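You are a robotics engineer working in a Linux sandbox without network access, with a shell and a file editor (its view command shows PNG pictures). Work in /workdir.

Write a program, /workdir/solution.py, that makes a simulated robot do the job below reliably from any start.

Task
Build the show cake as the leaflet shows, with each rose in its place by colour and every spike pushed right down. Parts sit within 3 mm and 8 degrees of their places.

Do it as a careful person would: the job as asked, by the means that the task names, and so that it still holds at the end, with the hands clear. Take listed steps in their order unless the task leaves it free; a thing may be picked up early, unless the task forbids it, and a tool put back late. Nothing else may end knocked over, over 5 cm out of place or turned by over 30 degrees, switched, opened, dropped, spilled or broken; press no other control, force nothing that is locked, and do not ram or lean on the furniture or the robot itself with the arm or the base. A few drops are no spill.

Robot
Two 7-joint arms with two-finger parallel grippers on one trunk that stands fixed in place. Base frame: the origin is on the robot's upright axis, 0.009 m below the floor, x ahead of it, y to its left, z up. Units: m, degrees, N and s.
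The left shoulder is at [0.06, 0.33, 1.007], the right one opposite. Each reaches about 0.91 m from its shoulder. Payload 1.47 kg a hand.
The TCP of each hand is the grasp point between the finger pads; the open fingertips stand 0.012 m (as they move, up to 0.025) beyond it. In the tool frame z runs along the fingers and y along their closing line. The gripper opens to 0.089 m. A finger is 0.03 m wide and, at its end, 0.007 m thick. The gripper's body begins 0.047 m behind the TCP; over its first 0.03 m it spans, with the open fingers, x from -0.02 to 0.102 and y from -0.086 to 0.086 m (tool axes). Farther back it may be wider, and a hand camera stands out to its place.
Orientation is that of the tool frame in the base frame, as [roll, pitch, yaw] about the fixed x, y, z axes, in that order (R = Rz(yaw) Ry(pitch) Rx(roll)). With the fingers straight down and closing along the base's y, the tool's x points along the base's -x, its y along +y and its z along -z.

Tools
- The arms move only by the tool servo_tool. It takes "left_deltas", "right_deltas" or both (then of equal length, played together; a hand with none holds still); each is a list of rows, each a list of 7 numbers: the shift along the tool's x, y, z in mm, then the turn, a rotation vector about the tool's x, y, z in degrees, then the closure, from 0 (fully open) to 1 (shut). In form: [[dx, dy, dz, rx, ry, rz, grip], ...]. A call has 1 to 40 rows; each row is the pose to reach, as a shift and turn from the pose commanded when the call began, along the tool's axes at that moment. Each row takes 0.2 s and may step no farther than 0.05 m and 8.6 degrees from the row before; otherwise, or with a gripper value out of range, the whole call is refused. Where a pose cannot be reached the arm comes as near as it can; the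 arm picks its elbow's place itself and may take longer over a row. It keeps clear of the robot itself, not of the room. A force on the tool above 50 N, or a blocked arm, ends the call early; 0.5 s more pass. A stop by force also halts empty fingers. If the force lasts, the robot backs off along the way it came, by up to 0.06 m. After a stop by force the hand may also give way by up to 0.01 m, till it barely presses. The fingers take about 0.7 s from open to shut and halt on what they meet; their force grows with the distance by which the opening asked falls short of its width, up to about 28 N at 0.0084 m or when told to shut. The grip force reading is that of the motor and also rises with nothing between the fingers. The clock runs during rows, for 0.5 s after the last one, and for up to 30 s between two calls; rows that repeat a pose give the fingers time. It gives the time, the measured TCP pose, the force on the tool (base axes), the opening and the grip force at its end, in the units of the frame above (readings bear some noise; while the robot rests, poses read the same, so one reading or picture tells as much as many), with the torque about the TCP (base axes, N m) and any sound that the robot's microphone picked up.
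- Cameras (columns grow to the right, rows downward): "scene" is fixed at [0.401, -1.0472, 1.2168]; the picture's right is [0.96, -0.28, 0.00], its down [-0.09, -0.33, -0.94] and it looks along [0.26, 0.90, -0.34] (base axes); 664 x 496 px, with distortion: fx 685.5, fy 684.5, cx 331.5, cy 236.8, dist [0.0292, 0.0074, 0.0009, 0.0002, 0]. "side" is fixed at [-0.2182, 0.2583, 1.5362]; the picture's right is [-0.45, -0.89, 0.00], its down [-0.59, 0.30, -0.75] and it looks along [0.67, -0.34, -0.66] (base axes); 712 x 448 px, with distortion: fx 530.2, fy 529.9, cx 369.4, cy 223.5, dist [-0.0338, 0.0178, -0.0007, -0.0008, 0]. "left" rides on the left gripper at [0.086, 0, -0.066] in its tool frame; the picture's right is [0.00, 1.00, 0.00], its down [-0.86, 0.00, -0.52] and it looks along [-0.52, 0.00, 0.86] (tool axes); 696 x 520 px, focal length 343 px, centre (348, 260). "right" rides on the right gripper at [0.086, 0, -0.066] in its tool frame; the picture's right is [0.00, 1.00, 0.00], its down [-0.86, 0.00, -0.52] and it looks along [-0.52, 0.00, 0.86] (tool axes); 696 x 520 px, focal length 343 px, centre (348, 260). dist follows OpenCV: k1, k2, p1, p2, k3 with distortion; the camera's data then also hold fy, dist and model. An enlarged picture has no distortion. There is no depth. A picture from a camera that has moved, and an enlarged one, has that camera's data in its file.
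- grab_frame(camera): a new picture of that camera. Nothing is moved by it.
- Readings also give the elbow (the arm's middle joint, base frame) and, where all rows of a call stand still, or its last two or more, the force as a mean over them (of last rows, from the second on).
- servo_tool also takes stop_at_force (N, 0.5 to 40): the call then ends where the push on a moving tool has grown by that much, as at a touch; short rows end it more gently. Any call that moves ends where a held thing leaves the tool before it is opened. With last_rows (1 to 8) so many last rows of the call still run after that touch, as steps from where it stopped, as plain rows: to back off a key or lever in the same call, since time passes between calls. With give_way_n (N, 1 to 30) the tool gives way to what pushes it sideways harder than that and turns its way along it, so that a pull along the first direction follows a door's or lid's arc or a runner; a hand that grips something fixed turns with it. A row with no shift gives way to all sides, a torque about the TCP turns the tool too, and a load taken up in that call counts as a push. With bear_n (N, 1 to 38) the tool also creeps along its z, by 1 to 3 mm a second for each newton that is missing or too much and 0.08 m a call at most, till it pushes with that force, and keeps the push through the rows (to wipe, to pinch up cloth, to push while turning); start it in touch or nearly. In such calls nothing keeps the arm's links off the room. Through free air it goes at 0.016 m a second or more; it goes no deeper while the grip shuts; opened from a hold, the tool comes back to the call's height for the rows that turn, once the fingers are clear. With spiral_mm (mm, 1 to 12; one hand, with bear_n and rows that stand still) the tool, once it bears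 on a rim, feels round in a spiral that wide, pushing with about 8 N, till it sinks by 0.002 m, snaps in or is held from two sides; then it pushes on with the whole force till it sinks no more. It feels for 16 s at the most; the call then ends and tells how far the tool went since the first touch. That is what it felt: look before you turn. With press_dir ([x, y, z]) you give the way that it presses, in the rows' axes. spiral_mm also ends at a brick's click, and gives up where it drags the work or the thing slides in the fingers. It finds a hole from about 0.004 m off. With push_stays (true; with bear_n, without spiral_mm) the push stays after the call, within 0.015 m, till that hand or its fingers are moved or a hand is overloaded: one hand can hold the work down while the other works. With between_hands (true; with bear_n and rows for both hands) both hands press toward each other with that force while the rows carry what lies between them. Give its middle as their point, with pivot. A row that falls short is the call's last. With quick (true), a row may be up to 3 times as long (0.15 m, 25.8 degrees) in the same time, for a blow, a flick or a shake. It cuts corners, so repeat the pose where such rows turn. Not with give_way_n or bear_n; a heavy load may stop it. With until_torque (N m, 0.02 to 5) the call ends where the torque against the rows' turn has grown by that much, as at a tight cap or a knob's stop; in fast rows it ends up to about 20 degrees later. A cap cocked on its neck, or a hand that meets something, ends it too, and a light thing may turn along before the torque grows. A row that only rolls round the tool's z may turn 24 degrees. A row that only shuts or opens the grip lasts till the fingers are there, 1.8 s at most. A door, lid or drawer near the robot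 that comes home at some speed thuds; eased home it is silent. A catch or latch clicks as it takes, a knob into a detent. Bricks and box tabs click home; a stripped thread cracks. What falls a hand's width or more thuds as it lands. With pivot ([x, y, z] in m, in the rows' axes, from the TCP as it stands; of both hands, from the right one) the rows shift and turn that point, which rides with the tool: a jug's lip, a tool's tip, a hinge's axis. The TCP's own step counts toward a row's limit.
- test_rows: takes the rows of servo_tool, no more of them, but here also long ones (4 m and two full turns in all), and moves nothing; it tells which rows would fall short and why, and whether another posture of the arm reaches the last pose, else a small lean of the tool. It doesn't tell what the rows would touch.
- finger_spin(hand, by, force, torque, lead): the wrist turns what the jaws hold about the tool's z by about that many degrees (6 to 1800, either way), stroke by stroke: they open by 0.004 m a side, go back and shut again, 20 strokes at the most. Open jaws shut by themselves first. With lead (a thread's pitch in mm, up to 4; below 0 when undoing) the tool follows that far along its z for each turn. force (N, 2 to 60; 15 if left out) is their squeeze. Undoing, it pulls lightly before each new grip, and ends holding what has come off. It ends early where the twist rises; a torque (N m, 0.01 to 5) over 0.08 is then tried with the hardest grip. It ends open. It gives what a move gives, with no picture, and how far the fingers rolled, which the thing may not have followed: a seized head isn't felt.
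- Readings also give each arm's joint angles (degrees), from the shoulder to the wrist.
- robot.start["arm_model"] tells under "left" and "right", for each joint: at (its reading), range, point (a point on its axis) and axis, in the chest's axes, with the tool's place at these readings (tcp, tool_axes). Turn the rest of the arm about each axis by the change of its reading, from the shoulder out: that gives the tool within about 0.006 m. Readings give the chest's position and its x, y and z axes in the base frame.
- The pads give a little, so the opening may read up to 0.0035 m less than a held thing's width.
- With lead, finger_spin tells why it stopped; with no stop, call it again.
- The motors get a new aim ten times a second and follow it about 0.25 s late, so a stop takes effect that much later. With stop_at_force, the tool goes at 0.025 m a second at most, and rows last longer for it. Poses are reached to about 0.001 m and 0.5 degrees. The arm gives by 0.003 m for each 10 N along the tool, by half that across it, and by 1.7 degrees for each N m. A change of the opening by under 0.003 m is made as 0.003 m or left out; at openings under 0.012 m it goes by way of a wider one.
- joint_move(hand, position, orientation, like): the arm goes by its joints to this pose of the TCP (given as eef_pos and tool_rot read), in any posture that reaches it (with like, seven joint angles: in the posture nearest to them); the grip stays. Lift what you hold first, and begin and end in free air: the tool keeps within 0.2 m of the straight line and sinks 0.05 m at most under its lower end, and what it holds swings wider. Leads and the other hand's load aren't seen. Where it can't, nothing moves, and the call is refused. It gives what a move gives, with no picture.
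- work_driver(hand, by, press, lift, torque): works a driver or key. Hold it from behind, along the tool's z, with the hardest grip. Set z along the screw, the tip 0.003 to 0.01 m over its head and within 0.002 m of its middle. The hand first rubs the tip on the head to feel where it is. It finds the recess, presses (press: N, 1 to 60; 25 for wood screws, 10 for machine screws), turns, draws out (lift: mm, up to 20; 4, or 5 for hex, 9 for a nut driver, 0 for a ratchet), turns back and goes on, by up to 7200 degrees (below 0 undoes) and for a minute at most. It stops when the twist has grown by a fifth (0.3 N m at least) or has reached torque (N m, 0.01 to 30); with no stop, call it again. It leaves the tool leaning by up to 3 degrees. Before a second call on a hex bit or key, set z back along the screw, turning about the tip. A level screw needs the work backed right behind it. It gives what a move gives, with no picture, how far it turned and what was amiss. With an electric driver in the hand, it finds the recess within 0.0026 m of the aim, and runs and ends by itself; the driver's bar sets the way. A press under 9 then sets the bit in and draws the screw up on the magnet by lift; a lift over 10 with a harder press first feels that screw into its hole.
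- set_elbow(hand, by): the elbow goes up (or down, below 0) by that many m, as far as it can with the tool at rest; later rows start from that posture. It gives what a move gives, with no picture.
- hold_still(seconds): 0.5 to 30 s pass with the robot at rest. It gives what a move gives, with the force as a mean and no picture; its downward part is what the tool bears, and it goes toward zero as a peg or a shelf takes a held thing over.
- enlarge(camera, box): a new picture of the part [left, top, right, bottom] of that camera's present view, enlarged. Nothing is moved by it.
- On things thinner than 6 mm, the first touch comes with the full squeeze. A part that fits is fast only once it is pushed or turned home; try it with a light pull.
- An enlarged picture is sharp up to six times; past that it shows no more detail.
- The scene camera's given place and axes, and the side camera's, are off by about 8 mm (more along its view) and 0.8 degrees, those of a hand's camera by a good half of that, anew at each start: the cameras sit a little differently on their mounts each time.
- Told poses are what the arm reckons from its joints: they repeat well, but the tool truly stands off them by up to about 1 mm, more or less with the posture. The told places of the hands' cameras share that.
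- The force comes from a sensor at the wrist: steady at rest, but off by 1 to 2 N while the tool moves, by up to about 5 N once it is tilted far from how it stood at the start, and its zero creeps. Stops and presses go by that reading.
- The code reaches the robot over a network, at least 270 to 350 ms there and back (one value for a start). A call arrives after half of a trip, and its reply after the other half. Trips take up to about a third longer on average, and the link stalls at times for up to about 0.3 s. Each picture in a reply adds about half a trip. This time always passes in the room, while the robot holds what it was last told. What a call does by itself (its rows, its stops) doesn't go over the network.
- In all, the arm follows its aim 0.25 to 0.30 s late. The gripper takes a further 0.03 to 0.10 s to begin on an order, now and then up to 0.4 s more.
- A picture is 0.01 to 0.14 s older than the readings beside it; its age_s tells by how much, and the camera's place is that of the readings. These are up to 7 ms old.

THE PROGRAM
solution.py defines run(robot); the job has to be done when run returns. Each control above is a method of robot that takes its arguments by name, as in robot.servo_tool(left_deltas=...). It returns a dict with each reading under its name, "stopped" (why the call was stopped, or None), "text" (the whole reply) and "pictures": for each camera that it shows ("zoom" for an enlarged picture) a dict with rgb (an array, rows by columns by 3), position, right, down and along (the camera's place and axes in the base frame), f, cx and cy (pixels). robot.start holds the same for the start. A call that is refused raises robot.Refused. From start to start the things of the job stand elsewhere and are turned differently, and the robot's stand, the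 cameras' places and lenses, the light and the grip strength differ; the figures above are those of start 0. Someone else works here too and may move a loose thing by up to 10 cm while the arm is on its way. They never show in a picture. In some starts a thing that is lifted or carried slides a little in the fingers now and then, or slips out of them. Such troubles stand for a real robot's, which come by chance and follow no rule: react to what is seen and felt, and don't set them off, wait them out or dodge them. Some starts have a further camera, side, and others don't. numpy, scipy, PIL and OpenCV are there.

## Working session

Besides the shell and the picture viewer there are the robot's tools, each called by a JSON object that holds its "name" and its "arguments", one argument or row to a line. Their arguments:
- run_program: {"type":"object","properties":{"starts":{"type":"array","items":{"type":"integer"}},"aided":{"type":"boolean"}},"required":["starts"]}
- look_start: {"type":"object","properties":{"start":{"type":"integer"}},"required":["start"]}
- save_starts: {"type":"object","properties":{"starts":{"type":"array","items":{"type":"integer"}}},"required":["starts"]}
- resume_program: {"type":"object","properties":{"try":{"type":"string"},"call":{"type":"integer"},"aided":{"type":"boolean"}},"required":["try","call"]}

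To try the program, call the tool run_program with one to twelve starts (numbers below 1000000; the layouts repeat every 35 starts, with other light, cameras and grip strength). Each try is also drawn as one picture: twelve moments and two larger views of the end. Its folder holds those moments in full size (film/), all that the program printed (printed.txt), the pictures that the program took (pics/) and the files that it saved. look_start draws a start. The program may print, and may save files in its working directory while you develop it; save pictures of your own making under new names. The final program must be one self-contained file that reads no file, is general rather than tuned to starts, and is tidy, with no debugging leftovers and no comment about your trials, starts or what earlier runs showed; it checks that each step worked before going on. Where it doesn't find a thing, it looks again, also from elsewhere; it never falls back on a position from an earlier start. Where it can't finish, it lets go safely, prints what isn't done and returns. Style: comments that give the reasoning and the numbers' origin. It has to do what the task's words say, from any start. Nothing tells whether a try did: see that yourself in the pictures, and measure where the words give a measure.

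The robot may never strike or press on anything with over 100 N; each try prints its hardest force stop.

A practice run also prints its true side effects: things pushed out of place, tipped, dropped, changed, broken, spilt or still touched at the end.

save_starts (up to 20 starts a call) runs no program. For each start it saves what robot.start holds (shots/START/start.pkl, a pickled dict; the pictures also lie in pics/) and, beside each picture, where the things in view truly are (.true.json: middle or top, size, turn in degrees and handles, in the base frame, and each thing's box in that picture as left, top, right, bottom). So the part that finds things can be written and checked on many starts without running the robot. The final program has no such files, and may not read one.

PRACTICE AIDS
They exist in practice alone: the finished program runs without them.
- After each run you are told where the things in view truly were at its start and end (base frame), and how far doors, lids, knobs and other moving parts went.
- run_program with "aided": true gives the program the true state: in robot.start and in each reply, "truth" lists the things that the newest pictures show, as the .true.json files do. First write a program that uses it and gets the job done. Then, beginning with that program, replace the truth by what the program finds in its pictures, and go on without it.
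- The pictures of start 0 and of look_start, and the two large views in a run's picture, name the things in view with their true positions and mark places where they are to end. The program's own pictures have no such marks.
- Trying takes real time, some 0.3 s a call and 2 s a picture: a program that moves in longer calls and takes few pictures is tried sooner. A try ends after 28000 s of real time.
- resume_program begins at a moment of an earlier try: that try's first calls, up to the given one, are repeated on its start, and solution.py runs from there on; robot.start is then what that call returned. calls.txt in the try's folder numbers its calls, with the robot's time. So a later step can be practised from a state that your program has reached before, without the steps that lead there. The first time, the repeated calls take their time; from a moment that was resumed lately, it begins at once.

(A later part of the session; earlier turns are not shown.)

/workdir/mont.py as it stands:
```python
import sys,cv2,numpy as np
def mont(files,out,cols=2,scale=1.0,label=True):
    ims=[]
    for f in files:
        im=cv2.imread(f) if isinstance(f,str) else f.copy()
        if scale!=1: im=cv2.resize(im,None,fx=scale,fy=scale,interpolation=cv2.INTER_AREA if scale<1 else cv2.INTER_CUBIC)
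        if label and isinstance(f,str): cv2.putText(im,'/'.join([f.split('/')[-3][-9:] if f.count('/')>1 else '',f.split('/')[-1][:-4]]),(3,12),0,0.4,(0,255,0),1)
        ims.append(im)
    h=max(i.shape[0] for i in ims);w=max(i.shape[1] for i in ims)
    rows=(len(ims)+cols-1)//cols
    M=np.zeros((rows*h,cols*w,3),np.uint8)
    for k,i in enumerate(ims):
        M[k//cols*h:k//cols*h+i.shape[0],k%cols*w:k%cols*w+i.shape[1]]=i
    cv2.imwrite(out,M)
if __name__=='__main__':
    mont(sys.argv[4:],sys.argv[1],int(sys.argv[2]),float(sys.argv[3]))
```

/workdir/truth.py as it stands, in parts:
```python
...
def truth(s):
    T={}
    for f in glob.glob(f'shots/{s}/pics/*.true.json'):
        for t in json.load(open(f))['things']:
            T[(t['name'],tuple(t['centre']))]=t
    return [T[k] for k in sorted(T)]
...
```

```bash
cd /workdir; mkdir -p src; cat > src/a_head.py <<'E'
"""Build the show cake of the leaflet."""
import itertools

import cv2
import numpy as np
from scipy.optimize import least_squares
from scipy.spatial.transform import Rotation

MM = 0.001
UP = np.array([0.0, 0.0, 1.0])


class Setback(Exception):
    """A step did not work; the caller may try again or give up safely."""


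# ---------------------------------------------------------------- geometry

def unit(v):
    v = np.asarray(v, float)
    return v / np.maximum(np.linalg.norm(v, axis=-1, keepdims=True), 1e-12)


def norm(v):
    return np.linalg.norm(v, axis=-1)


def frame(p=(0, 0, 0), axes=np.eye(3)):
    """A pose as a 4 x 4 matrix."""
    pose = np.eye(4)
    pose[:3, :3], pose[:3, 3] = axes, p
    return pose


def inverse(pose):
    return frame(-pose[:3, :3].T @ pose[:3, 3], pose[:3, :3].T)


def apply(pose, points):
    return np.asarray(points, float) @ pose[:3, :3].T + pose[:3, 3]


def turn(axis, degrees):
    return frame(axes=Rotation.from_euler(axis, degrees, degrees=True).as_matrix())


def twist(x):
    """The pose for six numbers: a shift and a rotation vector in radians."""
    return frame(x[:3], Rotation.from_rotvec(x[3:6]).as_matrix())


def shifted(pose, by):
    return frame(pose[:3, 3] + by, pose[:3, :3])


def heading(v):
    v = np.asarray(v)
    return np.degrees(np.arctan2(v[..., 1], v[..., 0]))


def direction(azimuth, tilt=90.0):
    """The unit vector that leans from upright by tilt, toward azimuth."""
    a, t = np.radians(azimuth), np.radians(tilt)
    return np.array([np.cos(a) * np.sin(t), np.sin(a) * np.sin(t), np.cos(t)])


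def wrap(degrees, period=360.0):
    return (degrees + period / 2) % period - period / 2


def angle(a, b):
    return np.degrees(np.arccos(np.clip(np.sum(unit(a) * unit(b), -1), -1, 1)))


def along(p, axis):
    """The pose at p whose z is axis, reached from upright by the least turn."""
    hinge = np.cross(UP, axis)
    hinge = unit(hinge) if norm(hinge) > 1e-9 else np.array([1.0, 0, 0])
    return twist(np.r_[p, hinge * np.radians(angle(UP, axis))])


def ring(radius, azimuths, z=0.0):
    a = np.radians(np.asarray(azimuths, float))
    return np.c_[radius * np.cos(a), radius * np.sin(a), np.full(len(a), z)]


E
cat > src/c_kin.py <<'E'
# -------------------------------------------------------------- kinematics

class Chain:
    """One arm's joints, from the model in robot.start.

    The controller follows rows by local steps and can end with a flipped wrist,
    so postures are chosen here and handed to joint_move.
    """

    def __init__(self, start, side):
        model = start['arm_model'][side]
        chest = frame(start['chest position'], np.array(start['chest axes']).T)
        self.at = np.radians(model['at'])
        self.low, self.high = np.radians(model['range']).T
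        self.points = apply(chest, model['point'])
        self.axes = unit(np.array(model['axis']) @ chest[:3, :3].T)
        tool_axes = Rotation.from_matrix(np.array(model['tool_axes']).T).as_matrix()
        self.tool = chest @ frame(model['tcp'], tool_axes)
        self.shoulder = self.points[0]
        self.mirror = np.sign(self.axes[0, 2])  # the odd joints of one arm count the other way
        self.cross = np.array([np.cross(np.eye(3), a) for a in self.axes])

    def forward(self, q):
        """Tool poses, joint places and joint axes for n postures."""
        q = np.atleast_2d(q)
        rot, shift = np.tile(np.eye(3), (len(q), 1, 1)), np.zeros((len(q), 3))
        points, axes = [], []
        for d, point, axis, k in zip((q - self.at).T, self.points, self.axes, self.cross):
            points.append(rot @ point + shift)
            axes.append(rot @ axis)
            d = d[:, None, None]
            rot = rot @ (np.eye(3) + np.sin(d) * k + (1 - np.cos(d)) * (k @ k))
            shift = points[-1] - rot @ point
        moved = np.tile(np.eye(4), (len(q), 1, 1))
        moved[:, :3, :3], moved[:, :3, 3] = rot, shift
        return moved @ self.tool, np.stack(points, 1), np.stack(axes, 1)

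    def natural(self, poses):
        """Elbow-up first guesses: the arm in the upright plane through the wrist."""
        out = heading(poses[:, :3, 3] - 0.1 * poses[:, :3, 2] - self.shoulder)
        x, z = poses[:, :3, 0], poses[:, :3, 2]
        level_x = x + (z - UP) * (x[:, 2] / np.maximum(1 - z[:, 2], 1e-6))[:, None]
        q = np.tile(np.radians([0.0, 5, 0, 100, 0, 70, 0]), (len(poses), 1))
        q[:, 0] = self.mirror * np.radians(out)
        q[:, 6] = self.mirror * np.radians(wrap(out - heading(level_x)))
        return q

    def solve(self, poses, seed=None):
        """Postures for n tool poses by damped least squares, and which of them arrive."""
        poses = np.asarray(poses).reshape(-1, 4, 4)
        q = self.natural(poses) if seed is None else np.broadcast_to(seed, (len(poses), 7))
        # Stay off the joints' ends, and off the straight elbow at 23 degrees.
        low, high = self.low + np.radians(8), self.high - np.radians(8)
        low[3] = np.radians(42)
        rounds = 40 if seed is None else 16
        for i in range(rounds + 1):
            q = np.clip(q, low, high)
            now, points, axes = self.forward(q)
            rot = poses[:, :3, :3] @ now[:, :3, :3].transpose(0, 2, 1)
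            error = np.c_[poses[:, :3, 3] - now[:, :3, 3],
                          0.3 * Rotation.from_matrix(rot).as_rotvec()]
            if i == rounds:
                return q, norm(error) < 0.7 * MM
            jac = np.concatenate([np.cross(axes, now[:, None, :3, 3] - points), 0.3 * axes], 2)
            # The spare joint is used to keep the upper arm and the forearm untwisted.
            wish = -q * [0, 0, 0.3, 0, 0.1, 0, 0] * (seed is None and i < rounds - 12)
            free = np.ones_like(q)
            for _ in range(2):  # the second pass leaves out joints that push on an end
                j = jac * free[:, :, None]
                jt = j.transpose(0, 2, 1)
                rest = error[:, :, None] - jt @ wish[:, :, None]
                step = wish * free + (j @ np.linalg.solve(jt @ j + 1e-4 * np.eye(6), rest))[:, :, 0]
                free = 1.0 * ~((q <= low) & (step < 0) | (q >= high) & (step > 0))
            q = q + step / np.maximum(1, np.abs(step).max(1, keepdims=True) / 0.35)

    def strain(self, q):
        """How awkward postures are: 0 at ease, about 1 near an end or stretched."""
        d = np.degrees(np.atleast_2d(q))
        room = np.minimum(d - np.degrees(self.low), np.degrees(self.high) - d)
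        return (np.sum(np.clip((25 - room) / 20, 0, None) ** 2, 1) * 0.5
                + np.clip((62 - d[:, 3]) / 20, 0, None) ** 2
                + (d[:, 2] / 90) ** 2 + (d[:, 4] / 150) ** 2)


E
cat > t1.py <<'E'
exec(open('src/a_head.py').read()+open('src/c_kin.py').read())
import pickle,time
np.set_printoptions(precision=3,suppress=True,linewidth=150)
st=pickle.load(open('shots/0/start.pkl','rb'))
def tool(p,az,lean=0): return frame(p)@turn('z',az)@turn('x',180)@turn('y',lean)
c=Chain(st,'right')
for q in ([-12.0, -6.6, 11.6, 118.6, 1.3, 68.2, 89.1],[7.4, 3.6, -7.7, 165.2, -0.5, -78.2, 0.4],[-16.6, 35.7, -6.4, 69.6, -135.4, -94.7, 63.1],[1.6, -17.4, -1.3, 121.0, -0.5, 76.3, 0.2]):
    print(c.forward(np.radians(q))[0][0,:3,3])
for side in('right','left'):
  c=Chain(st,side); sg=-1 if side=='right' else 1
  L=[(0,0),(0,30),(0,60),(0,90),(45,90),(45,45),(90,45),(90,90),(0,-45),(-170,-45),(179,0),(180,45)]
  t=time.time();q,ok=c.solve([tool([.55,sg*.33,.9],a,l) for a,l in L]);print(time.time()-t)
  for l,a,b,s in zip(L,q,ok,c.strain(q)):print(l,np.degrees(a).round(),b,s.round(2))
t=time.time();q,ok=c.solve([tool([.55,sg*.33,.9],a,l) for a in range(0,360,10) for l in range(-90,91,10)]);print(time.time()-t,len(ok),ok.mean())
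E
python3 t1.py
```

```text
[ 0.5  -0.33  1.  ]
[ 0.521 -0.33   1.049]
[ 0.52 -0.33  1.05]
[ 0.45  -0.33   1.051]
0.018027067184448242
(0, 0) [  0.   8.  -0. 119.  -0.  53.   0.] True 0.0
(0, 30) [  0.  -4.   0. 147.  -0.   7.   0.] True 0.0
(0, 60) [  0.  11.   0. 160.   0. -51.   0.] True 0.02
(0, 90) [ 68.  91. -65. 152.  24. -87.  80.] True 0.9
(45, 90) [ -32.   19.    4.  141.  106.   83. -161.] True 0.65
(45, 45) [ -10.    0.   -0.  138.   74.   37. -115.] True 0.24
(90, 45) [ -21.   18.    4.  112.   44.   73. -130.] True 0.09
(90, 90) [ -36.   43.    9.   99.   63.  103. -144.] True 0.18
(0, -45) [  0.  51.  -0.  56.  -0. 119.   0.] True 0.1
(-170, -45) [ 86. -16. -83. 155.  20. -19. 144.] True 0.88
(179, 0) [ -56.   16.   60.  118.  -16.   55. -167.] True 0.82
(180, 45) [ -17.   55.   35.   55.  -19.  121. -167.] True 0.66
0.016785144805908203
(0, 0) [ -0.   8.  -0. 119.  -0.  53.  -0.] True 0.0
(0, 30) [ -0.  -4.  -0. 147.   0.   7.  -0.] True 0.0
(0, 60) [ -0.  11.  -0. 160.  -0. -51.   0.] True 0.02
(0, 90) [-68.  91.  65. 152. -24. -87. -80.] True 0.9
(45, 90) [  32.   19.   -4.  141. -106.   83.  161.] True 0.65
(45, 45) [ 10.  -0.   0. 138. -74.  37. 115.] True 0.24
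(90, 45) [ 21.  18.  -4. 112. -44.  73. 130.] True 0.09
(90, 90) [ 36.  43.  -9.  99. -63. 103. 144.] True 0.18
(0, -45) [ -0.  51.  -0.  56.  -0. 118.  -0.] True 0.1
(-170, -45) [ -86.  -16.   83.  155.  -20.  -19. -144.] True 0.88
(179, 0) [ 57.  15. -60. 118.  16.  55. 167.] True 0.82
(180, 45) [ 17.  55. -35.  55.  19. 121. 167.] True 0.65
0.20458197593688965 684 0.8918128654970761
```

```bash
cd /workdir; cat > src/d_room.py <<'E'
# --------------------------------------------------------------- obstacles
# Each obstacle is a function that gives the distance of points from it.

def box_distance(beyond):
    return norm(np.maximum(beyond, 0)) + np.minimum(beyond.max(-1), 0)


def box(pose, low, high):
    back, middle, half = inverse(pose), np.add(high, low) / 2, np.subtract(high, low) / 2
    return lambda p: box_distance(np.abs(apply(back, p) - middle) - half)


def drum(pose, radius, low, high):
    back = inverse(pose)

    def distance(points):
        p = apply(back, points)
        return box_distance(np.stack(
            [norm(p[..., :2]) - radius, np.abs(p[..., 2] - (low + high) / 2) - (high - low) / 2], -1))
    return distance


def rod(a, b, radius):
    def distance(p):
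        t = np.clip((p - a) @ (b - a) / max((b - a) @ (b - a), 1e-12), 0, 1)
        return norm(p - a - t[..., None] * (b - a)) - radius
    return distance


def clearance(obstacles, centres, radii):
    """The least gap between the obstacles and each of n sets of balls."""
    gaps = [(obstacle(centres) - radii).min(-1) for obstacle in obstacles]
    return np.min(gaps, 0) if gaps else np.ones(len(centres))


def placed(poses, balls):
    """Balls (x, y, z, radius) carried to each of n poses, as clearance takes them."""
    poses = np.asarray(poses).reshape(-1, 4, 4)
    return balls[:, :3] @ poses[:, :3, :3].transpose(0, 2, 1) + poses[:, None, :3, 3], balls[:, 3]


# ----------------------------------------------------------------- gripper

FULL_OPENING = 0.089
PAD_HALF_WIDTH = 0.015


def fingertip(opening):
    """How far the tips stand beyond the TCP: they swing on links of 55 mm."""
    return np.sqrt(0.055 ** 2 - (0.0355 - (FULL_OPENING - opening) / 2) ** 2) - 0.030


def finger_balls(opening):
    """Both fingers as balls: 7 mm thick for their last 22 mm, 13 mm up to the knuckle."""
    tip, y = fingertip(opening) / MM, opening / 2 / MM
    balls = [(x, y + 3.5, tip - z, 3.5) for x in np.linspace(-11.5, 11.5, 6) for z in (3.5, 8, 13, 19)]
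    balls += [(x, y + 6.5, tip - z, 6.5) for x in (-9, -3, 3, 9) for z in (26, 33, 40)]
    balls += [(x, y + 9, tip - 48, 10) for x in (-7, 0, 7)]
    balls += [(0, y + 9 + k * (30 - y) / 3, tip - 48 - 11 * k, 15) for k in (1, 2)]
    balls += [(0, y + 28, tip - 66, 11), (0, 0.6 * y + 44, tip - 82, 14), (0, 0.3 * y + 44, tip - 100, 14)]
    balls = np.array(balls) * MM
    return np.r_[balls, balls * [1, -1, 1, 1]]


# Housing, plug, camera with its stalk and flange, as the cameras show them (mm, tool axes).
BODY_BALLS = MM * np.array(
    [(x, y, -60, 13) for x in (-12, 12) for y in (-38, -19, 0, 19, 38)]
    + [(0, y, -80, 30) for y in (-26, 0, 26)] + [(0, y, -112, 36) for y in (-18, 18)]
    + [(-46, 0, z, 18) for z in (-95, -120)] + [(90, 0, -73, 20)]
    + [(x, 0, z, 9) for x, z in ((74, -87), (61, -97), (48, -107))]
    + [(0, 0, -z, 48) for z in (150, 185, 220, 255)])


def hand_balls(opening):
    return np.r_[finger_balls(opening), BODY_BALLS]


# ---------------------------------------------------------------- pictures

class View:
    """A picture of a hand camera, with the camera's corrected pose."""

    def __init__(self, picture, arm):
        self.rgb, self.f = np.asarray(picture['rgb']), float(picture['f'])
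        self.centre = np.array([picture['cx'], picture['cy']]) - 0.5  # to array indices
        axes = np.array([picture['right'], picture['down'], picture['along']]).T
        self.told = frame(picture['position'], Rotation.from_matrix(axes).as_matrix())
        self.pose = self.told @ arm.mount_error
        self.tool = self.told @ inverse(arm.mount)
        self.opening = arm.opening

    @property
    def eye(self):
        return self.pose[:3, 3]

    def project(self, points):
        p = (np.asarray(points) - self.eye) @ self.pose[:3, :3]
        return self.f * p[..., :2] / np.maximum(p[..., 2:], MM) + self.centre

    def rays(self, pixels):
        xy = (np.asarray(pixels, float) - self.centre) / self.f
        return unit(xy @ self.pose[:3, :2].T + self.pose[:3, 2])

    def at_height(self, pixels, z):
        rays = self.rays(pixels)
        return self.eye + rays * (z - self.eye[2]) / np.minimum(rays[..., 2:], -1e-3)

    def pixels_per_metre(self, point):
        return self.f / max((point - self.eye) @ self.pose[:3, 2], MM)

    def shows(self, points, border=3):
        uv = self.project(points)
        return np.all((uv > border) & (uv < np.array(self.rgb.shape[1::-1]) - 1 - border), -1)


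def sample(image, pixels):
    """An image's values between its pixels."""
    uv = np.asarray(pixels, np.float32)
    grid = uv.reshape(len(uv), -1, 2)
    values = cv2.remap(np.asarray(image, np.float32), grid, None, cv2.INTER_LINEAR,
                       borderMode=cv2.BORDER_REPLICATE)
    return values.reshape(uv.shape[:-1] + image.shape[2:])


def hand_mask(view, tool, opening, margin=2 * MM):
    """Which pixels a hand hides."""
    mask = np.zeros(view.rgb.shape[:2], np.uint8)
    tip, y = fingertip(opening), opening / 2
    blocks = [((-15 * MM, 15 * MM), side * (y + np.array([0, thick])), (tip - top, tip - end))
              for side in (-1, 1) for thick, end, top in
              ((7 * MM, 0, 22 * MM), (13 * MM, 20 * MM, 40 * MM), (20 * MM, 38 * MM, 60 * MM),
               (45 * MM, 55 * MM, 85 * MM))]
    blocks.append(((-0.025, 0.025), (-0.052, 0.052), (-0.07, -0.047)))
    for spans in blocks:
        corners = itertools.product(*[(min(s) - margin, max(s) + margin) for s in spans])
        uv = np.clip(view.project(apply(tool, list(corners))), -2e4, 2e4)
        cv2.fillConvexPoly(mask, cv2.convexHull(uv.astype(np.int32)), 1)
    return mask > 0


E
cat > src/e_arm.py <<'E'
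# --------------------------------------------------------------------- arm

class Arm:
    """One arm with its gripper and camera."""

    def __init__(self, robot, side, readings, obstacles):
        self.robot, self.side = robot, side
        self.readings = readings  # the newest of each reading, shared by both arms
        self.obstacles = obstacles
        self.chain = Chain(robot.start, side)
        self.other = None
        self.load = np.zeros((0, 4))  # what the fingers hold, as balls in the tool frame
        self.closure = 0.0
        self.mount = self.mount_error = np.eye(4)
        self.mount = inverse(self.chain.tool) @ View(robot.start['pictures'][side], self).told

    def read(self, name):
        return np.array(self.readings[f'{self.side}_{name}'])

    @property
    def pose(self):
        axes = Rotation.from_euler('xyz', self.read('tool_rot'), degrees=True).as_matrix()
        return frame(self.read('eef_pos'), axes)

    @property
    def joints(self):
        return np.radians(self.read('joint angles'))

    @property
    def opening(self):
        return float(self.read('grip_width'))

    @property
    def camera(self):
        """The camera's pose in the tool frame."""
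        return self.mount @ self.mount_error

    def call(self, name, **arguments):
        reply = getattr(self.robot, name)(**arguments)
        self.readings.update(reply)
        return reply

    # Short, straight moves.

    def rows(self, rows, **options):
        deltas = [[float(x) for x in row] + [float(self.closure)] for row in rows]
        return self.call('servo_tool', **{f'{self.side}_deltas': deltas}, **options)

    def slide_to(self, goal, step=15 * MM, **options):
        """Straight to a pose, with that much way in each row."""
        change = inverse(self.pose) @ goal
        row = np.r_[change[:3, 3] / MM, Rotation.from_matrix(change[:3, :3]).as_rotvec(degrees=True)]
        count = int(np.clip(np.ceil(max(norm(change[:3, 3]) / step, norm(row[3:]) / 5)), 1, 40))
        return self.rows([row * (i + 1) / count for i in range(count)], **options)

    def slide(self, by, step=15 * MM, **options):
        return self.slide_to(shifted(self.pose, by), step, **options)

    def set_opening(self, opening, rows=1):
        """Open or shut the fingers; more rows make that slower."""
        closures = np.linspace(self.closure, np.clip(1 - opening / FULL_OPENING, 0, 1), rows + 1)[1:]
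        self.closure = closures[-1]
        deltas = [[0] * 6 + [float(c)] for c in (*closures, self.closure)]
        return self.call('servo_tool', **{f'{self.side}_deltas': deltas})

    def force(self):
        """The force on the tool, as a mean at rest."""
        self.call('hold_still', seconds=0.5)
        return self.read('ft_force')

    # Long moves, by the joints.

    def limb_balls(self, q):
        """Forearm and wrist at n postures."""
        points = self.chain.forward(q)[1]
        t = np.linspace(0, 1, 7)[:, None]
        return points[:, 3:4] * (1 - t) + points[:, 5:6] * t, np.full(7, 0.065)

    def column(self):
        return rod(self.chain.shoulder - 0.4 * UP, self.chain.shoulder, 0.075)

    def as_obstacles(self):
        """This arm as it stands, for the other one to keep clear of."""
        points, pose = self.chain.forward(self.joints)[1][0], self.pose
        rods = [((0, 0, -0.25), (0, 0, -0.1), 0.07), ((0, 0, -0.1), (0.09, 0, -0.073), 0.022)]
        return ([self.column(), rod(points[0], points[3], 0.08), rod(points[3], points[5], 0.08),
                 box(pose, (-0.017, -0.02 - self.opening / 2, -0.05), (0.017, 0.02 + self.opening / 2, 0.025))]
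                + [rod(apply(pose, a), apply(pose, b), radius) for a, b, radius in rods]
                + [rod(apply(pose, self.load[0, :3]), apply(pose, self.load[-1, :3]), self.load[:, 3].max())
                   for _ in self.load[:1]])

    def gaps(self, q, balls=None, obstacles=None):
        """How near hand, load and forearm come to anything at n postures."""
        if balls is None:
            balls = np.r_[hand_balls(self.opening), self.load]
        if obstacles is None:
            obstacles = self.obstacles() + self.other.as_obstacles()
        obstacles = obstacles + [self.column()]
        return np.minimum(clearance(obstacles, *placed(self.chain.forward(q)[0], balls)),
                          clearance(obstacles, *self.limb_balls(q)))

    def raised(self, q, height):
        """A posture like q with the TCP at that height, drawn in as far as the reach needs."""
        pose = self.chain.forward(q)[0][0]
        if pose[2, 3] > height - 5 * MM:
            return [q]
        inward = unit((self.chain.shoulder - pose[:3, 3]) * [1, 1, 0])
        poses = [shifted(pose, (height - pose[2, 3]) * UP + k * inward)
                 for k in (0, 0.02, 0.05, 0.09, -0.05, 0.15, 0.22)]
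        found, arrived = self.chain.solve(poses, q)
        return list(found[arrived][:1])

    def route(self, goal):
        """Postures that lead to goal, as low as is safe: what slips then falls least."""
        start = self.joints
        ends = self.chain.forward([start, goal])[0][:, :3, 3]
        end_gaps = self.gaps([start, goal])

        def safe(a, b):
            q = np.linspace(a, b, int(np.abs(b - a) @ [50, 50, 30, 40, 25, 25, 10]) + 3)
            away = norm(self.chain.forward(q)[0][:, None, :3, 3] - ends)
            # 20 mm of air on the way; less only near an end that is itself closer.
            wanted = np.minimum(0.02, (end_gaps - 2 * MM + 0.1 * away).min(1))
            return np.all(self.gaps(q) >= wanted)

        def tucked(q):
            return np.r_[q[0], np.radians([-15, 0, 100, 0, 85]), q[6]]

        heights = np.arange(ends[:, 2].min(), 1.25, 0.04)
        for by_the_top, height in itertools.product((False, True), heights):
            out, down = self.raised(start, height), self.raised(goal, height)
            middle = [tucked(start), tucked(goal)] if by_the_top else []
            path = [start, *out, *middle, *down, goal]
            legs = [(a, b) for a, b in zip(path, path[1:]) if np.abs(a - b).max() > 1e-6]
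            if all(safe(a, b) for a, b in legs):
                return [b for _, b in legs]
        raise Setback(f'the {self.side} arm finds no clear way')

    def travel(self, goal):
        """Go to a posture."""
        for q in self.route(goal):
            pose = self.chain.forward(q)[0][0]
            angles = Rotation.from_matrix(pose[:3, :3]).as_euler('xyz', degrees=True)
            try:
                reply = self.call('joint_move', hand=self.side, position=pose[:3, 3].tolist(),
                                  orientation=angles.tolist(), like=np.degrees(q).tolist())
            except self.robot.Refused as refusal:
                trace('refused', refusal)
                raise Setback(f'the {self.side} arm may not go there: {refusal}')
            trace('travel', self.side, np.degrees(q), 'off', np.degrees(self.joints - q), (self.pose - pose)[:3, 3] / MM, reply['time'])
            if reply['stopped']:
                raise Setback(f'the {self.side} arm was stopped: {reply["stopped"]}')

    def choose(self, poses, costs, gap=0.025):
        """The postures for those of the poses that are in reach and clear, best first."""
        q, arrived = self.chain.solve(poses)
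        costs = costs + self.chain.strain(q) + 0.1 * np.abs(q - self.joints).max(1)
        order = [i for i in np.argsort(costs) if arrived[i]]
        return (q[i] for i in order if self.gaps(q[i])[0] > gap)

    def travel_to_any(self, postures):
        for q in itertools.islice(postures, 4):
            try:
                return self.travel(q)
            except Setback:
                if self.readings['stopped']:
                    raise
        raise Setback(f'the {self.side} arm finds no pose to go to')

    def park(self):
        """High up, and swung out to its own side."""
        outward = np.sign(self.chain.shoulder[1])
        goal = np.radians([self.chain.mirror * outward * 30, -15, 0, 105, 0, 80, 0])
        goal[6] = np.clip(self.joints[6], -2.5, 2.5)
        if np.abs(goal - self.joints).max() > 0.1:
            self.travel(goal)

    # Looking.

    def aim(self, target, toward_eye, distance, slack=15):
        """Put the camera where it sees target from about that direction and distance."""
        # The target goes 15 degrees above the picture's middle, clear of the fingers.
        from_camera = turn('x', -15) @ inverse(self.camera)
        middle = along((0, 0, 0), toward_eye)
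        sides = [(0, 0)] + [(a, k * slack) for k in (1, 2) for a in range(0, 360, 60)]
        poses, costs = [], []
        for (azimuth, off), farther in itertools.product(sides, (1, 1.3)):
            ray = apply(middle, direction(azimuth, off))
            for roll in range(0, 360, 45):
                poses.append(along(target + ray * distance * farther, -ray) @ turn('z', roll) @ from_camera)
                costs.append(0.4 * (off / slack) ** 2 + 2 * (farther - 1)
                             + (angle(poses[-1][:3, 2], -UP) / 90) ** 2)
        self.travel_to_any(self.choose(poses, np.array(costs)))

    def picture(self):
        return View(self.robot.grab_frame(camera=self.side)['pictures'][self.side], self)

    def close_up(self, target, radius):
        """An enlarged picture of the ball round target, or None if it is out of sight."""
        wide = View(self.robot.start['pictures'][self.side], self)
        wide.pose = self.pose @ self.camera
        size = np.array(wide.rgb.shape[1::-1])
        if not wide.shows(target, 10):
            return None
        # Past six times an enlargement shows no more detail.
        half = size * np.clip(radius * wide.pixels_per_metre(target) / size[1], 1 / 12, 1 / 2)
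        middle = np.clip(wide.project(target), half, size - half)
        area = [int(round(x)) for x in (*(middle - half), *(middle + half))]
        return View(self.robot.enlarge(camera=self.side, box=area)['pictures']['zoom'], self)


E
cat > src/b_model.py <<'E'
# ------------------------------------------------------------------- parts

LARGE_TOP = 87 * MM
ROSE_HOLES = ring(102 * MM, [-150, -120, -90, -60, -30], LARGE_TOP)
PILLAR_HOLES = ring(66 * MM, [45, 135, -135, -45], LARGE_TOP)
LARGE_HOLES = np.r_[ROSE_HOLES, PILLAR_HOLES]
LARGE_RIMS = np.array([4.0] * 5 + [5.8] * 4) * MM


E
cat > src/f_holes.py <<'E'
# ------------------------------------------------------- the tiers' holes

def dark_spots(view, height):
    """Places at that height where a small dark spot lies on pale icing."""
    rgb = cv2.GaussianBlur(view.rgb, (0, 0), 0.8)
    scale = view.f / max(view.eye[2] - height, 0.05)
    size = int(22 * MM * scale) | 1  # about twice the widest rim
    ground = cv2.morphologyEx(rgb, cv2.MORPH_CLOSE, np.ones((size, size), np.uint8)).astype(float)
    pale = (ground[..., 2] > 0.72 * ground[..., 0]) & (ground[..., 2] > 60)
    dark = (rgb[..., 2] < 0.78 * ground[..., 2]) & pale
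    _, _, stats, middles = cv2.connectedComponentsWithStats(dark.astype(np.uint8))
    width, tall, area = stats[1:, 2:].T
    keep = (area > (2.2 * MM * scale) ** 2) & (np.maximum(width, tall) < size) & (area > 0.45 * width * tall)
    largest = np.argsort(-area[keep])[:120]
    return view.at_height(middles[1:][keep][largest], height)


def match_pattern(spots, pattern, sizes, tolerance=3 * MM):
    """Lay a pattern of holes over spots: (how many it meets, middle, yaw, size)."""
    seen, model = spots[:, 0] + 1j * spots[:, 1], pattern[:, 0] + 1j * pattern[:, 1]
    best = (0, None, 0, 1)
    for a, b in itertools.combinations(model, 2):
        factors = (seen[None] - seen[:, None]) / (b - a)
        first, second = np.nonzero((abs(factors) > sizes[0]) & (abs(factors) < sizes[1]))
        if not len(first):
            continue
        factors = factors[first, second]
        middles = seen[first] - factors * a
        misses = abs((middles[:, None] + factors[:, None] * model)[:, :, None] - seen).min(2)
        scores = np.clip(1 - (misses / tolerance) ** 4, 0, 1).sum(1)
        i = np.argmax(scores)
        if scores[i] > best[0]:
            best = (scores[i], np.array([middles[i].real, middles[i].imag, spots[0, 2]]),
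                    np.degrees(np.angle(factors[i])), abs(factors[i]))
    return best


def rim_middle(view, place, radius, reach=5 * MM, hidden=None):
    """The pixel of the middle of a hole's gold rim near place, or None.

    The icing is redrawn as if seen from straight above, so that the rim is a circle.
    Gold and hole are both dark in blue light, so the rim's outer edge is the border.
    """
    pitch = radius / 30
    steps = np.arange(-(1.5 * radius + reach), 1.5 * radius + reach, pitch)
    grid = place + np.stack([*np.meshgrid(steps, steps), np.zeros((len(steps),) * 2)], -1)
    pixels = view.project(grid)
    blue = cv2.GaussianBlur(sample(view.rgb[..., 2], pixels), (0, 0), 1.0)
    usable = view.shows(grid, 0)
    if hidden is not None:
        usable &= sample(hidden, pixels) == 0
    if usable.mean() < 0.3:
        return None
    dark = (blue < 0.7 * np.percentile(blue[usable], 60)) | ~usable
    for outline in cv2.findContours(dark.astype(np.uint8), cv2.RETR_EXTERNAL, cv2.CHAIN_APPROX_NONE)[0]:
        hull = cv2.convexHull(outline)
        moments = cv2.moments(hull)
        size = np.sqrt(moments['m00'] / np.pi)
        if not 0.75 < size / 30 < 1.3 or cv2.minEnclosingCircle(hull)[1] > 1.2 * size:
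            continue
        middle = np.array([moments['m10'], moments['m01']]) / moments['m00'] * pitch + steps[0]
        if norm(middle) < reach:
            trace_rim(size * pitch, radius)
            return view.project(place + np.r_[middle, 0])
    return None


E
cat > exp/dbg.py <<'E'
import pickle, time
np.set_printoptions(precision=2,suppress=True,linewidth=200)
LOG=None
def trace(*a):
    global LOG
    if LOG is None: LOG=open('log.txt','w')
    print(*[round(float(x),4) if isinstance(x,(float,np.floating)) else x for x in a],file=LOG,flush=True)
RIMS=[]
def trace_rim(a,b): RIMS.append((a,b))
E
cat > exp/e3.py <<'E'
def run(robot):
    readings=dict(robot.start); truth={}
    def note(r):
        for t in r.get('truth',[]): truth[(t['name'],tuple(np.round(t['centre'],2)))]=t
    note(robot.start)
    T=lambda n:[t for t in truth.values() if n in t['name']]
    lg=T('large')[0]; table=lg['foot_top_z'][0]
    obst=[box(np.eye(4),(0.15,-1,0),(1.2,1,table+0.11)),box(np.eye(4),(0.68,-.8,0),(1.2,.1,table+0.27))]
    L,R=Arm(robot,'left',readings,lambda:obst),Arm(robot,'right',readings,lambda:obst)
    L.other,R.other=R,L
    D={'start':robot.start,'cal':{},'survey':{},'fing':{},'close':[],'mount':{a.side:a.mount for a in(L,R)}}
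    top=np.array([*lg['centre'][:2],lg['foot_top_z'][1]])
    for a in (L,R):
        a.other.park()
        D['fing'][a.side]=[];D['cal'][a.side]=[];D['survey'][a.side]=[]
        sg=np.sign(a.chain.shoulder[1])
        for tgt,d in ((([.5,.3],[0,0]),([.58,.3],[180,25]),([.52,.1],[120,15])) if a is L else (([.45,-.5],[-90,10]),([.66,-.35],[180,30]),([.5,-.15],[0,0]),([.42,-.35],[0,15]))):
            a.aim(np.r_[tgt,.76],direction(*d),.45)
            r=robot.grab_frame(camera=a.side);note(r)
            D['survey'][a.side].append(View(r['pictures'][a.side],a))
        home=heading(a.chain.shoulder-top)
        for az,tilt,roll in ((0,35,-150),(70,30,-120),(0,8,-70),(-70,30,-40),(0,12,0),(0,40,0),(70,30,50),(0,8,90),(-70,30,130)):
            poses=[];costs=[]
            for k in range(5):
              for dr in(0,-25,25):
                ray=unit(direction(home+az,tilt)+.15*k*direction(home))
                cam=along(top+ray*.28,ray)@turn('z',home+180+roll+dr-90)@turn('x',180)
                poses.append(cam@turn('x',-10)@inverse(a.camera));costs.append(k*.7+abs(dr)/50)
            try:a.travel_to_any(a.choose(poses,np.array(costs)))
            except Setback as e: trace(e);continue
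            v=a.close_up(top,.115);v.q=a.joints;v.read=a.pose
            D['cal'][a.side].append(v)
        a.aim(top,direction(home,5),.2)
        for w in(.089,.05,.02,0):
            a.set_opening(w)
            for s in ((-1,1) if w>.03 else (0,)):
                D['fing'][a.side].append(a.close_up(apply(a.pose,[.01,s*w/2,fingertip(w)]),.016))
        a.set_opening(.089)
        for t in (T('pillar')[:1]+T('heart')+T('small') if a is L else T('rose')+T('candle')[:1]):
            c=np.array(t['centre']);home=heading(a.chain.shoulder-c);vs=[]
            for az,tilt in((0,5),(60,38),(-60,38)):
                try:a.aim(c,direction(home+az,tilt),.25)
                except Setback as e: trace(e);continue
                vs.append(a.close_up(c,.09 if 'small' in t['name'] else .04 if 'rose' in t['name'] else .055))
            D['close'].append((t,vs))
    D['truth']=list(truth.values())
    def plain(x):
        if isinstance(x,View):
            d=dict(x.__dict__);d['rgb']=cv2.imencode('.png',d['rgb'])[1];return ('VIEW',d)
        if isinstance(x,dict):return {k:plain(v) for k,v in x.items()}
        if isinstance(x,(list,tuple)):return [plain(v) for v in x]
        return x
    pickle.dump(plain(D),open('data.pkl','wb'))
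E
cat src/[a-f]_*.py exp/dbg.py exp/e3.py > solution.py; df -h . | tail -1
```

```text
/dev/vda        252G  1.5G   80G   2% /
```

{"name": "run_program", "arguments": {
  "starts": [0,15],
  "aided": true
}}

```text
start 0: the program ran to its end; ended at 205 s after 134 calls; force stops 0; side effects: none; picture: runs/005_start0/film.png
truly, at the start (base frame, m): large cake tier middle [0.553, 0.007, 0.783], turned -75.0 degrees; cake pillar middle [0.596, 0.357, 0.794], turned -48.0 degrees; cake pillar middle [0.63, 0.319, 0.794], turned -48.0 degrees; cake pillar middle [0.664, 0.281, 0.794], turned -48.0 degrees; cake pillar middle [0.697, 0.244, 0.794], turned -48.0 degrees; pink rose middle [0.588, -0.33, 0.773], turned -73.0 degrees; red rose middle [0.476, -0.255, 0.759], turned 54.0 degrees; yellow rose middle [0.561, -0.404, 0.759], turned 25.0 degrees; red rose middle [0.697, -0.424, 0.759], turned -135.0 degrees; pink rose middle [0.633, -0.284, 0.773], turned -153.0 degrees; small cake tier middle [0.414, 0.264, 0.785], turned -137.0 degrees; cake candle middle [0.674, -0.224, 0.796], turned -73.0 degrees; cake candle middle [0.689, -0.273, 0.796], turned -73.0 degrees; cake candle middle [0.704, -0.321, 0.796], turned -73.0 degrees; cake candle middle [0.718, -0.369, 0.796], turned -73.0 degrees; heart topper middle [0.563, 0.395, 0.789], turned -48.0 degrees
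truly, at the end (base frame, m): large cake tier middle [0.553, 0.007, 0.783], turned -75.0 degrees; cake pillar middle [0.596, 0.357, 0.794], turned -48.0 degrees; cake pillar middle [0.63, 0.319, 0.794], turned -48.0 degrees; cake pillar middle [0.664, 0.281, 0.794], turned -48.0 degrees; cake pillar middle [0.697, 0.244, 0.794], turned -48.0 degrees; pink rose middle [0.588, -0.33, 0.773], turned -73.0 degrees; red rose middle [0.476, -0.255, 0.759], turned 54.0 degrees; yellow rose middle [0.561, -0.404, 0.759], turned 25.0 degrees; red rose middle [0.697, -0.424, 0.759], turned -135.0 degrees; pink rose middle [0.633, -0.284, 0.773], turned -153.0 degrees; small cake tier middle [0.414, 0.264, 0.785], turned -137.0 degrees; cake candle middle [0.674, -0.224, 0.796], turned -73.0 degrees; cake candle middle [0.689, -0.273, 0.796], turned -73.0 degrees; cake candle middle [0.704, -0.321, 0.796], turned -73.0 degrees; cake candle middle [0.718, -0.369, 0.796], turned -73.0 degrees; heart topper middle [0.563, 0.395, 0.789], turned -48.0 degrees

start 15: the program ran to its end; ended at 218 s after 138 calls; force stops 0; side effects: none; picture: runs/005_start15/film.png
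truly, at the start (base frame, m): large cake tier middle [0.548, -0.055, 0.769], turned -82.0 degrees; cake pillar middle [0.608, 0.341, 0.781], turned -55.0 degrees; cake pillar middle [0.638, 0.298, 0.781], turned -55.0 degrees; cake pillar middle [0.668, 0.256, 0.781], turned -55.0 degrees; cake pillar middle [0.697, 0.213, 0.781], turned -55.0 degrees; pink rose middle [0.505, -0.389, 0.735], turned 158.0 degrees; red rose middle [0.501, -0.209, 0.739], turned -104.0 degrees; yellow rose middle [0.571, -0.598, 0.745], turned -144.0 degrees; red rose middle [0.666, -0.411, 0.759], turned 99.0 degrees; pink rose middle [0.688, -0.353, 0.759], turned 169.0 degrees; small cake tier middle [0.399, 0.289, 0.772], turned 143.0 degrees; cake candle middle [0.76, -0.331, 0.783], turned -111.0 degrees; cake candle middle [0.741, -0.379, 0.783], turned -111.0 degrees; cake candle middle [0.722, -0.428, 0.783], turned -111.0 degrees; cake candle middle [0.703, -0.476, 0.783], turned -111.0 degrees; heart topper middle [0.579, 0.384, 0.776], turned -55.0 degrees
truly, at the end (base frame, m): large cake tier middle [0.548, -0.055, 0.769], turned -82.0 degrees; cake pillar middle [0.608, 0.341, 0.781], turned -55.0 degrees; cake pillar middle [0.638, 0.298, 0.781], turned -55.0 degrees; cake pillar middle [0.668, 0.256, 0.781], turned -55.0 degrees; cake pillar middle [0.697, 0.213, 0.781], turned -55.0 degrees; pink rose middle [0.505, -0.389, 0.735], turned 158.0 degrees; red rose middle [0.501, -0.209, 0.739], turned -104.0 degrees; yellow rose middle [0.571, -0.598, 0.745], turned -144.0 degrees; red rose middle [0.666, -0.411, 0.759], turned 99.0 degrees; pink rose middle [0.688, -0.353, 0.759], turned 169.0 degrees; small cake tier middle [0.399, 0.289, 0.772], turned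 143.0 degrees; cake candle middle [0.76, -0.331, 0.783], turned -111.0 degrees; cake candle middle [0.741, -0.379, 0.783], turned -111.0 degrees; cake candle middle [0.722, -0.428, 0.783], turned -111.0 degrees; cake candle middle [0.703, -0.476, 0.783], turned -111.0 degrees; heart topper middle [0.579, 0.384, 0.776], turned -55.0 degrees
```

```bash
cd /workdir; d=$(ls -d runs/* | tail -1); ls -la $d; du -sh $d; grep -v ^travel $d/log.txt | head; grep ^travel $d/log.txt | head -12
```

```text
total 33692
drwxr-xr-x 4 agent agent     4096 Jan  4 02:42 .
drwxr-xr-x 7 agent agent     4096 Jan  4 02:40 ..
-rw-r--r-- 1 agent agent     2831 Jan  1  1970 calls.txt
-rw-r--r-- 1 agent agent 32927828 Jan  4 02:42 data.pkl
drwxr-xr-x 2 agent agent     4096 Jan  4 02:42 film
-rw-r--r-- 1 agent agent  1499252 Jan  1  1970 film.png
-rw-r--r-- 1 agent agent     8968 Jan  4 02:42 log.txt
drwxr-xr-x 2 agent agent     4096 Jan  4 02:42 pics
-rw-r--r-- 1 agent agent        0 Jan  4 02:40 printed.txt
-rw-r--r-- 1 agent agent    29438 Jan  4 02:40 solution.py
67M	runs/005_start15
the right arm finds no pose to go to
travel right [-30.  -15.    0.  105.    0.   80.  132.1] off [ 0.2  0.2  0.1 -0.3 -0.5  0.3  0.3] [0.81 1.05 0.77] 1.4
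travel left [  -7.92   15.16    0.75   71.1    10.06  106.39 -140.39] off [ 0.62  0.14 -0.75 -0.3   0.14  0.21 -0.21] [0.14 0.13 0.34] 4.0
travel left [  -6.9   -23.05   -2.07  120.52   13.16   71.47 -149.35] off [-1.   -0.05  0.77  0.18  0.54 -0.07 -0.35] [-0.27  0.03 -0.4 ] 6.7
travel left [  -0.95   -5.49   -0.86  104.54   26.94   83.71 -127.33] off [-2.85 -0.11  2.66  0.16  0.36 -0.01 -0.27] [-0.35 -0.31  0.03] 9.0
travel left [   5.39    5.33   26.78  111.72   12.99   49.09 -167.  ] off [ 7.91 -0.33 -8.08  0.08  0.71 -0.09 -0.3 ] [-0.05 -0.47 -0.05] 11.5
travel left [  47.18   31.02   -1.53   68.69   -8.97   81.97 -110.07] off [-2.58  0.28  4.03 -0.39 -2.03  0.53  1.17] [-0.29 -0.67 -0.22] 14.4
travel left [ 23.3   12.21   2.14 101.75  26.49  58.34 -96.88] off [ 0.9  -0.01 -1.04  0.05  0.41  0.06 -0.32] [-0.09  0.53  0.03] 16.8
travel left [  5.72  16.01   4.38 109.79  56.05  63.38 -96.3 ] off [ 0.18  0.19 -0.18  0.01  0.35  0.02 -0.3 ] [-0.08 -0.75 -0.69] 19.0
travel left [ 38.26  -7.75   0.   136.55  -0.04  18.03   0.05] off [-1.86 -0.05  2.    0.05  0.14 -0.03 -0.05] [-0.64 -0.66  0.43] 22.6
travel left [ 38.29   3.09   0.01 166.81   0.06 -51.06  -0.02] off [ 0.81  0.11 -1.21 -0.01 -0.66 -0.14  0.22] [0.27 0.69 0.11] 25.7
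travel left [ 39.14  -8.4   -1.18 167.33  -0.45 -40.13  -0.01] off [-0.34  0.1   0.28 -0.13 -0.15  0.03  0.11] [ 0.15 -0.31 -0.04] 27.6
travel left [ 72.72  19.71  -5.26 103.37 -53.41  69.08 103.28] off [-1.02  0.09  1.16 -0.07 -0.49  0.22  0.42] [-0.24 -0.18  0.06] 31.2
```

```bash
cd /workdir; cat > dev.py <<'E'
import glob,os,sys,json
for _f in sorted(glob.glob('/workdir/src/[a-z]_*.py')): exec(compile(open(_f).read(),_f,'exec'))
exec(open('/workdir/exp/dbg.py').read())
from mont import mont
def trace(*a): print(*[round(float(x),4) if isinstance(x,(float,np.floating)) else x for x in a])
def unplain(x):
    if isinstance(x,tuple) and x and x[0]=='VIEW':
        v=View.__new__(View);v.__dict__.update(x[1]);v.rgb=cv2.imdecode(v.rgb,1);return v
    if isinstance(x,dict):return {k:unplain(v) for k,v in x.items()}
    if isinstance(x,list):return [unplain(v) for v in x]
    return x
def data(d): return unplain(pickle.load(open(d+'/data.pkl','rb')))
def bgr(v): return np.ascontiguousarray(v.rgb[...,::-1])
def calib(D,side,free=False,verbose=True):
    views=D['cal'][side]
    lg=[t for t in D['truth'] if 'large' in t['name']][0]
    obs=[]
    for v in views:
        v.pose=v.told
        n,m,yaw,s=match_pattern(dark_spots(v,.82),LARGE_HOLES,(.8,1.2))
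        if n<5: print('miss',n);continue
        P=apply(frame(m)@turn('z',yaw),s*(LARGE_HOLES-LARGE_TOP*UP))
        for i,p in enumerate(P):
            uv=rim_middle(v,p,LARGE_RIMS[i]*s)
            if uv is not None: obs.append((v,i,uv))
    def res(x):
        H=LARGE_HOLES-LARGE_TOP*UP
        if free: H=H.copy();H[:5]*=1+x[11]
        P=apply(frame(x[6:9])@turn('z',x[9]),x[10]*H);out=[]
        E=twist(x[:6])
        for v in views:v.pose=v.told@E
        for v,i,uv in obs: out.append((v.project(P[i])-uv)/v.pixels_per_metre(P[i])/MM)
        return np.ravel(out)
    r=least_squares(res,np.r_[np.zeros(6),m,yaw,s,0],x_scale='jac');x=r.x;res(x)
    if verbose:print(side,len(views),len(obs),'mount',x[:3]/MM,np.degrees(x[3:6]),'err',(x[6:9]-[*lg['centre'][:2],lg['foot_top_z'][1]])/MM,round(x[9]-lg['yaw'],2),'dia/s',round(lg['size'][0]/x[10],4),'s',round(x[10],4),'rose r',round(102*(1+x[11]),2),'rms',np.sqrt(np.mean(r.fun**2)).round(3),abs(r.fun).max().round(2))
    return x
E
cat > t1.py <<'E'
from dev import *
for d in sorted(glob.glob('runs/005*')):
    D=data(d)
    for s in('left','right'):
        calib(D,s,True)
    R=np.array(RIMS);print(np.median((R[:,0]/R[:,1])[R[:,1]<.005])*4,np.median((R[:,0]/R[:,1])[R[:,1]>.005])*5.8)
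mont([bgr(v) for v in D['fing']['right']+D['cal']['right'][:1]+D['survey']['right']],'v/a.png',4,.7)
E
python3 t1.py
```

```text
left 8 67 mount [ 2.3  -5.92 23.27] [0.2  0.11 0.08] err [ 0.75 -0.51 -0.66] -0.13 dia/s 0.3163 s 0.9073 rose r 102.0 rms 0.125 0.35
right 8 68 mount [-2.84 -2.23 13.2 ] [ 0.   -0.27 -0.64] err [ 0.57 -0.37 -0.34] -0.0 dia/s 0.2957 s 0.9707 rose r 101.97 rms 0.09 0.23
4.14456465374623 6.639579268578837
miss 4.995738041672726
left 9 66 mount [ 1.96 -7.99 40.57] [-0.34 -0.07 -0.09] err [-0.11  0.13  0.71] 0.09 dia/s 0.3343 s 0.8825 rose r 101.98 rms 0.097 0.23
right 8 67 mount [-3.16  2.57 10.16] [ 0.13 -0.69  0.08] err [ 0.53 -0.28  0.36] -0.09 dia/s 0.2959 s 0.9969 rose r 101.99 rms 0.119 0.33
4.171613012560874 6.6614943451700475
```

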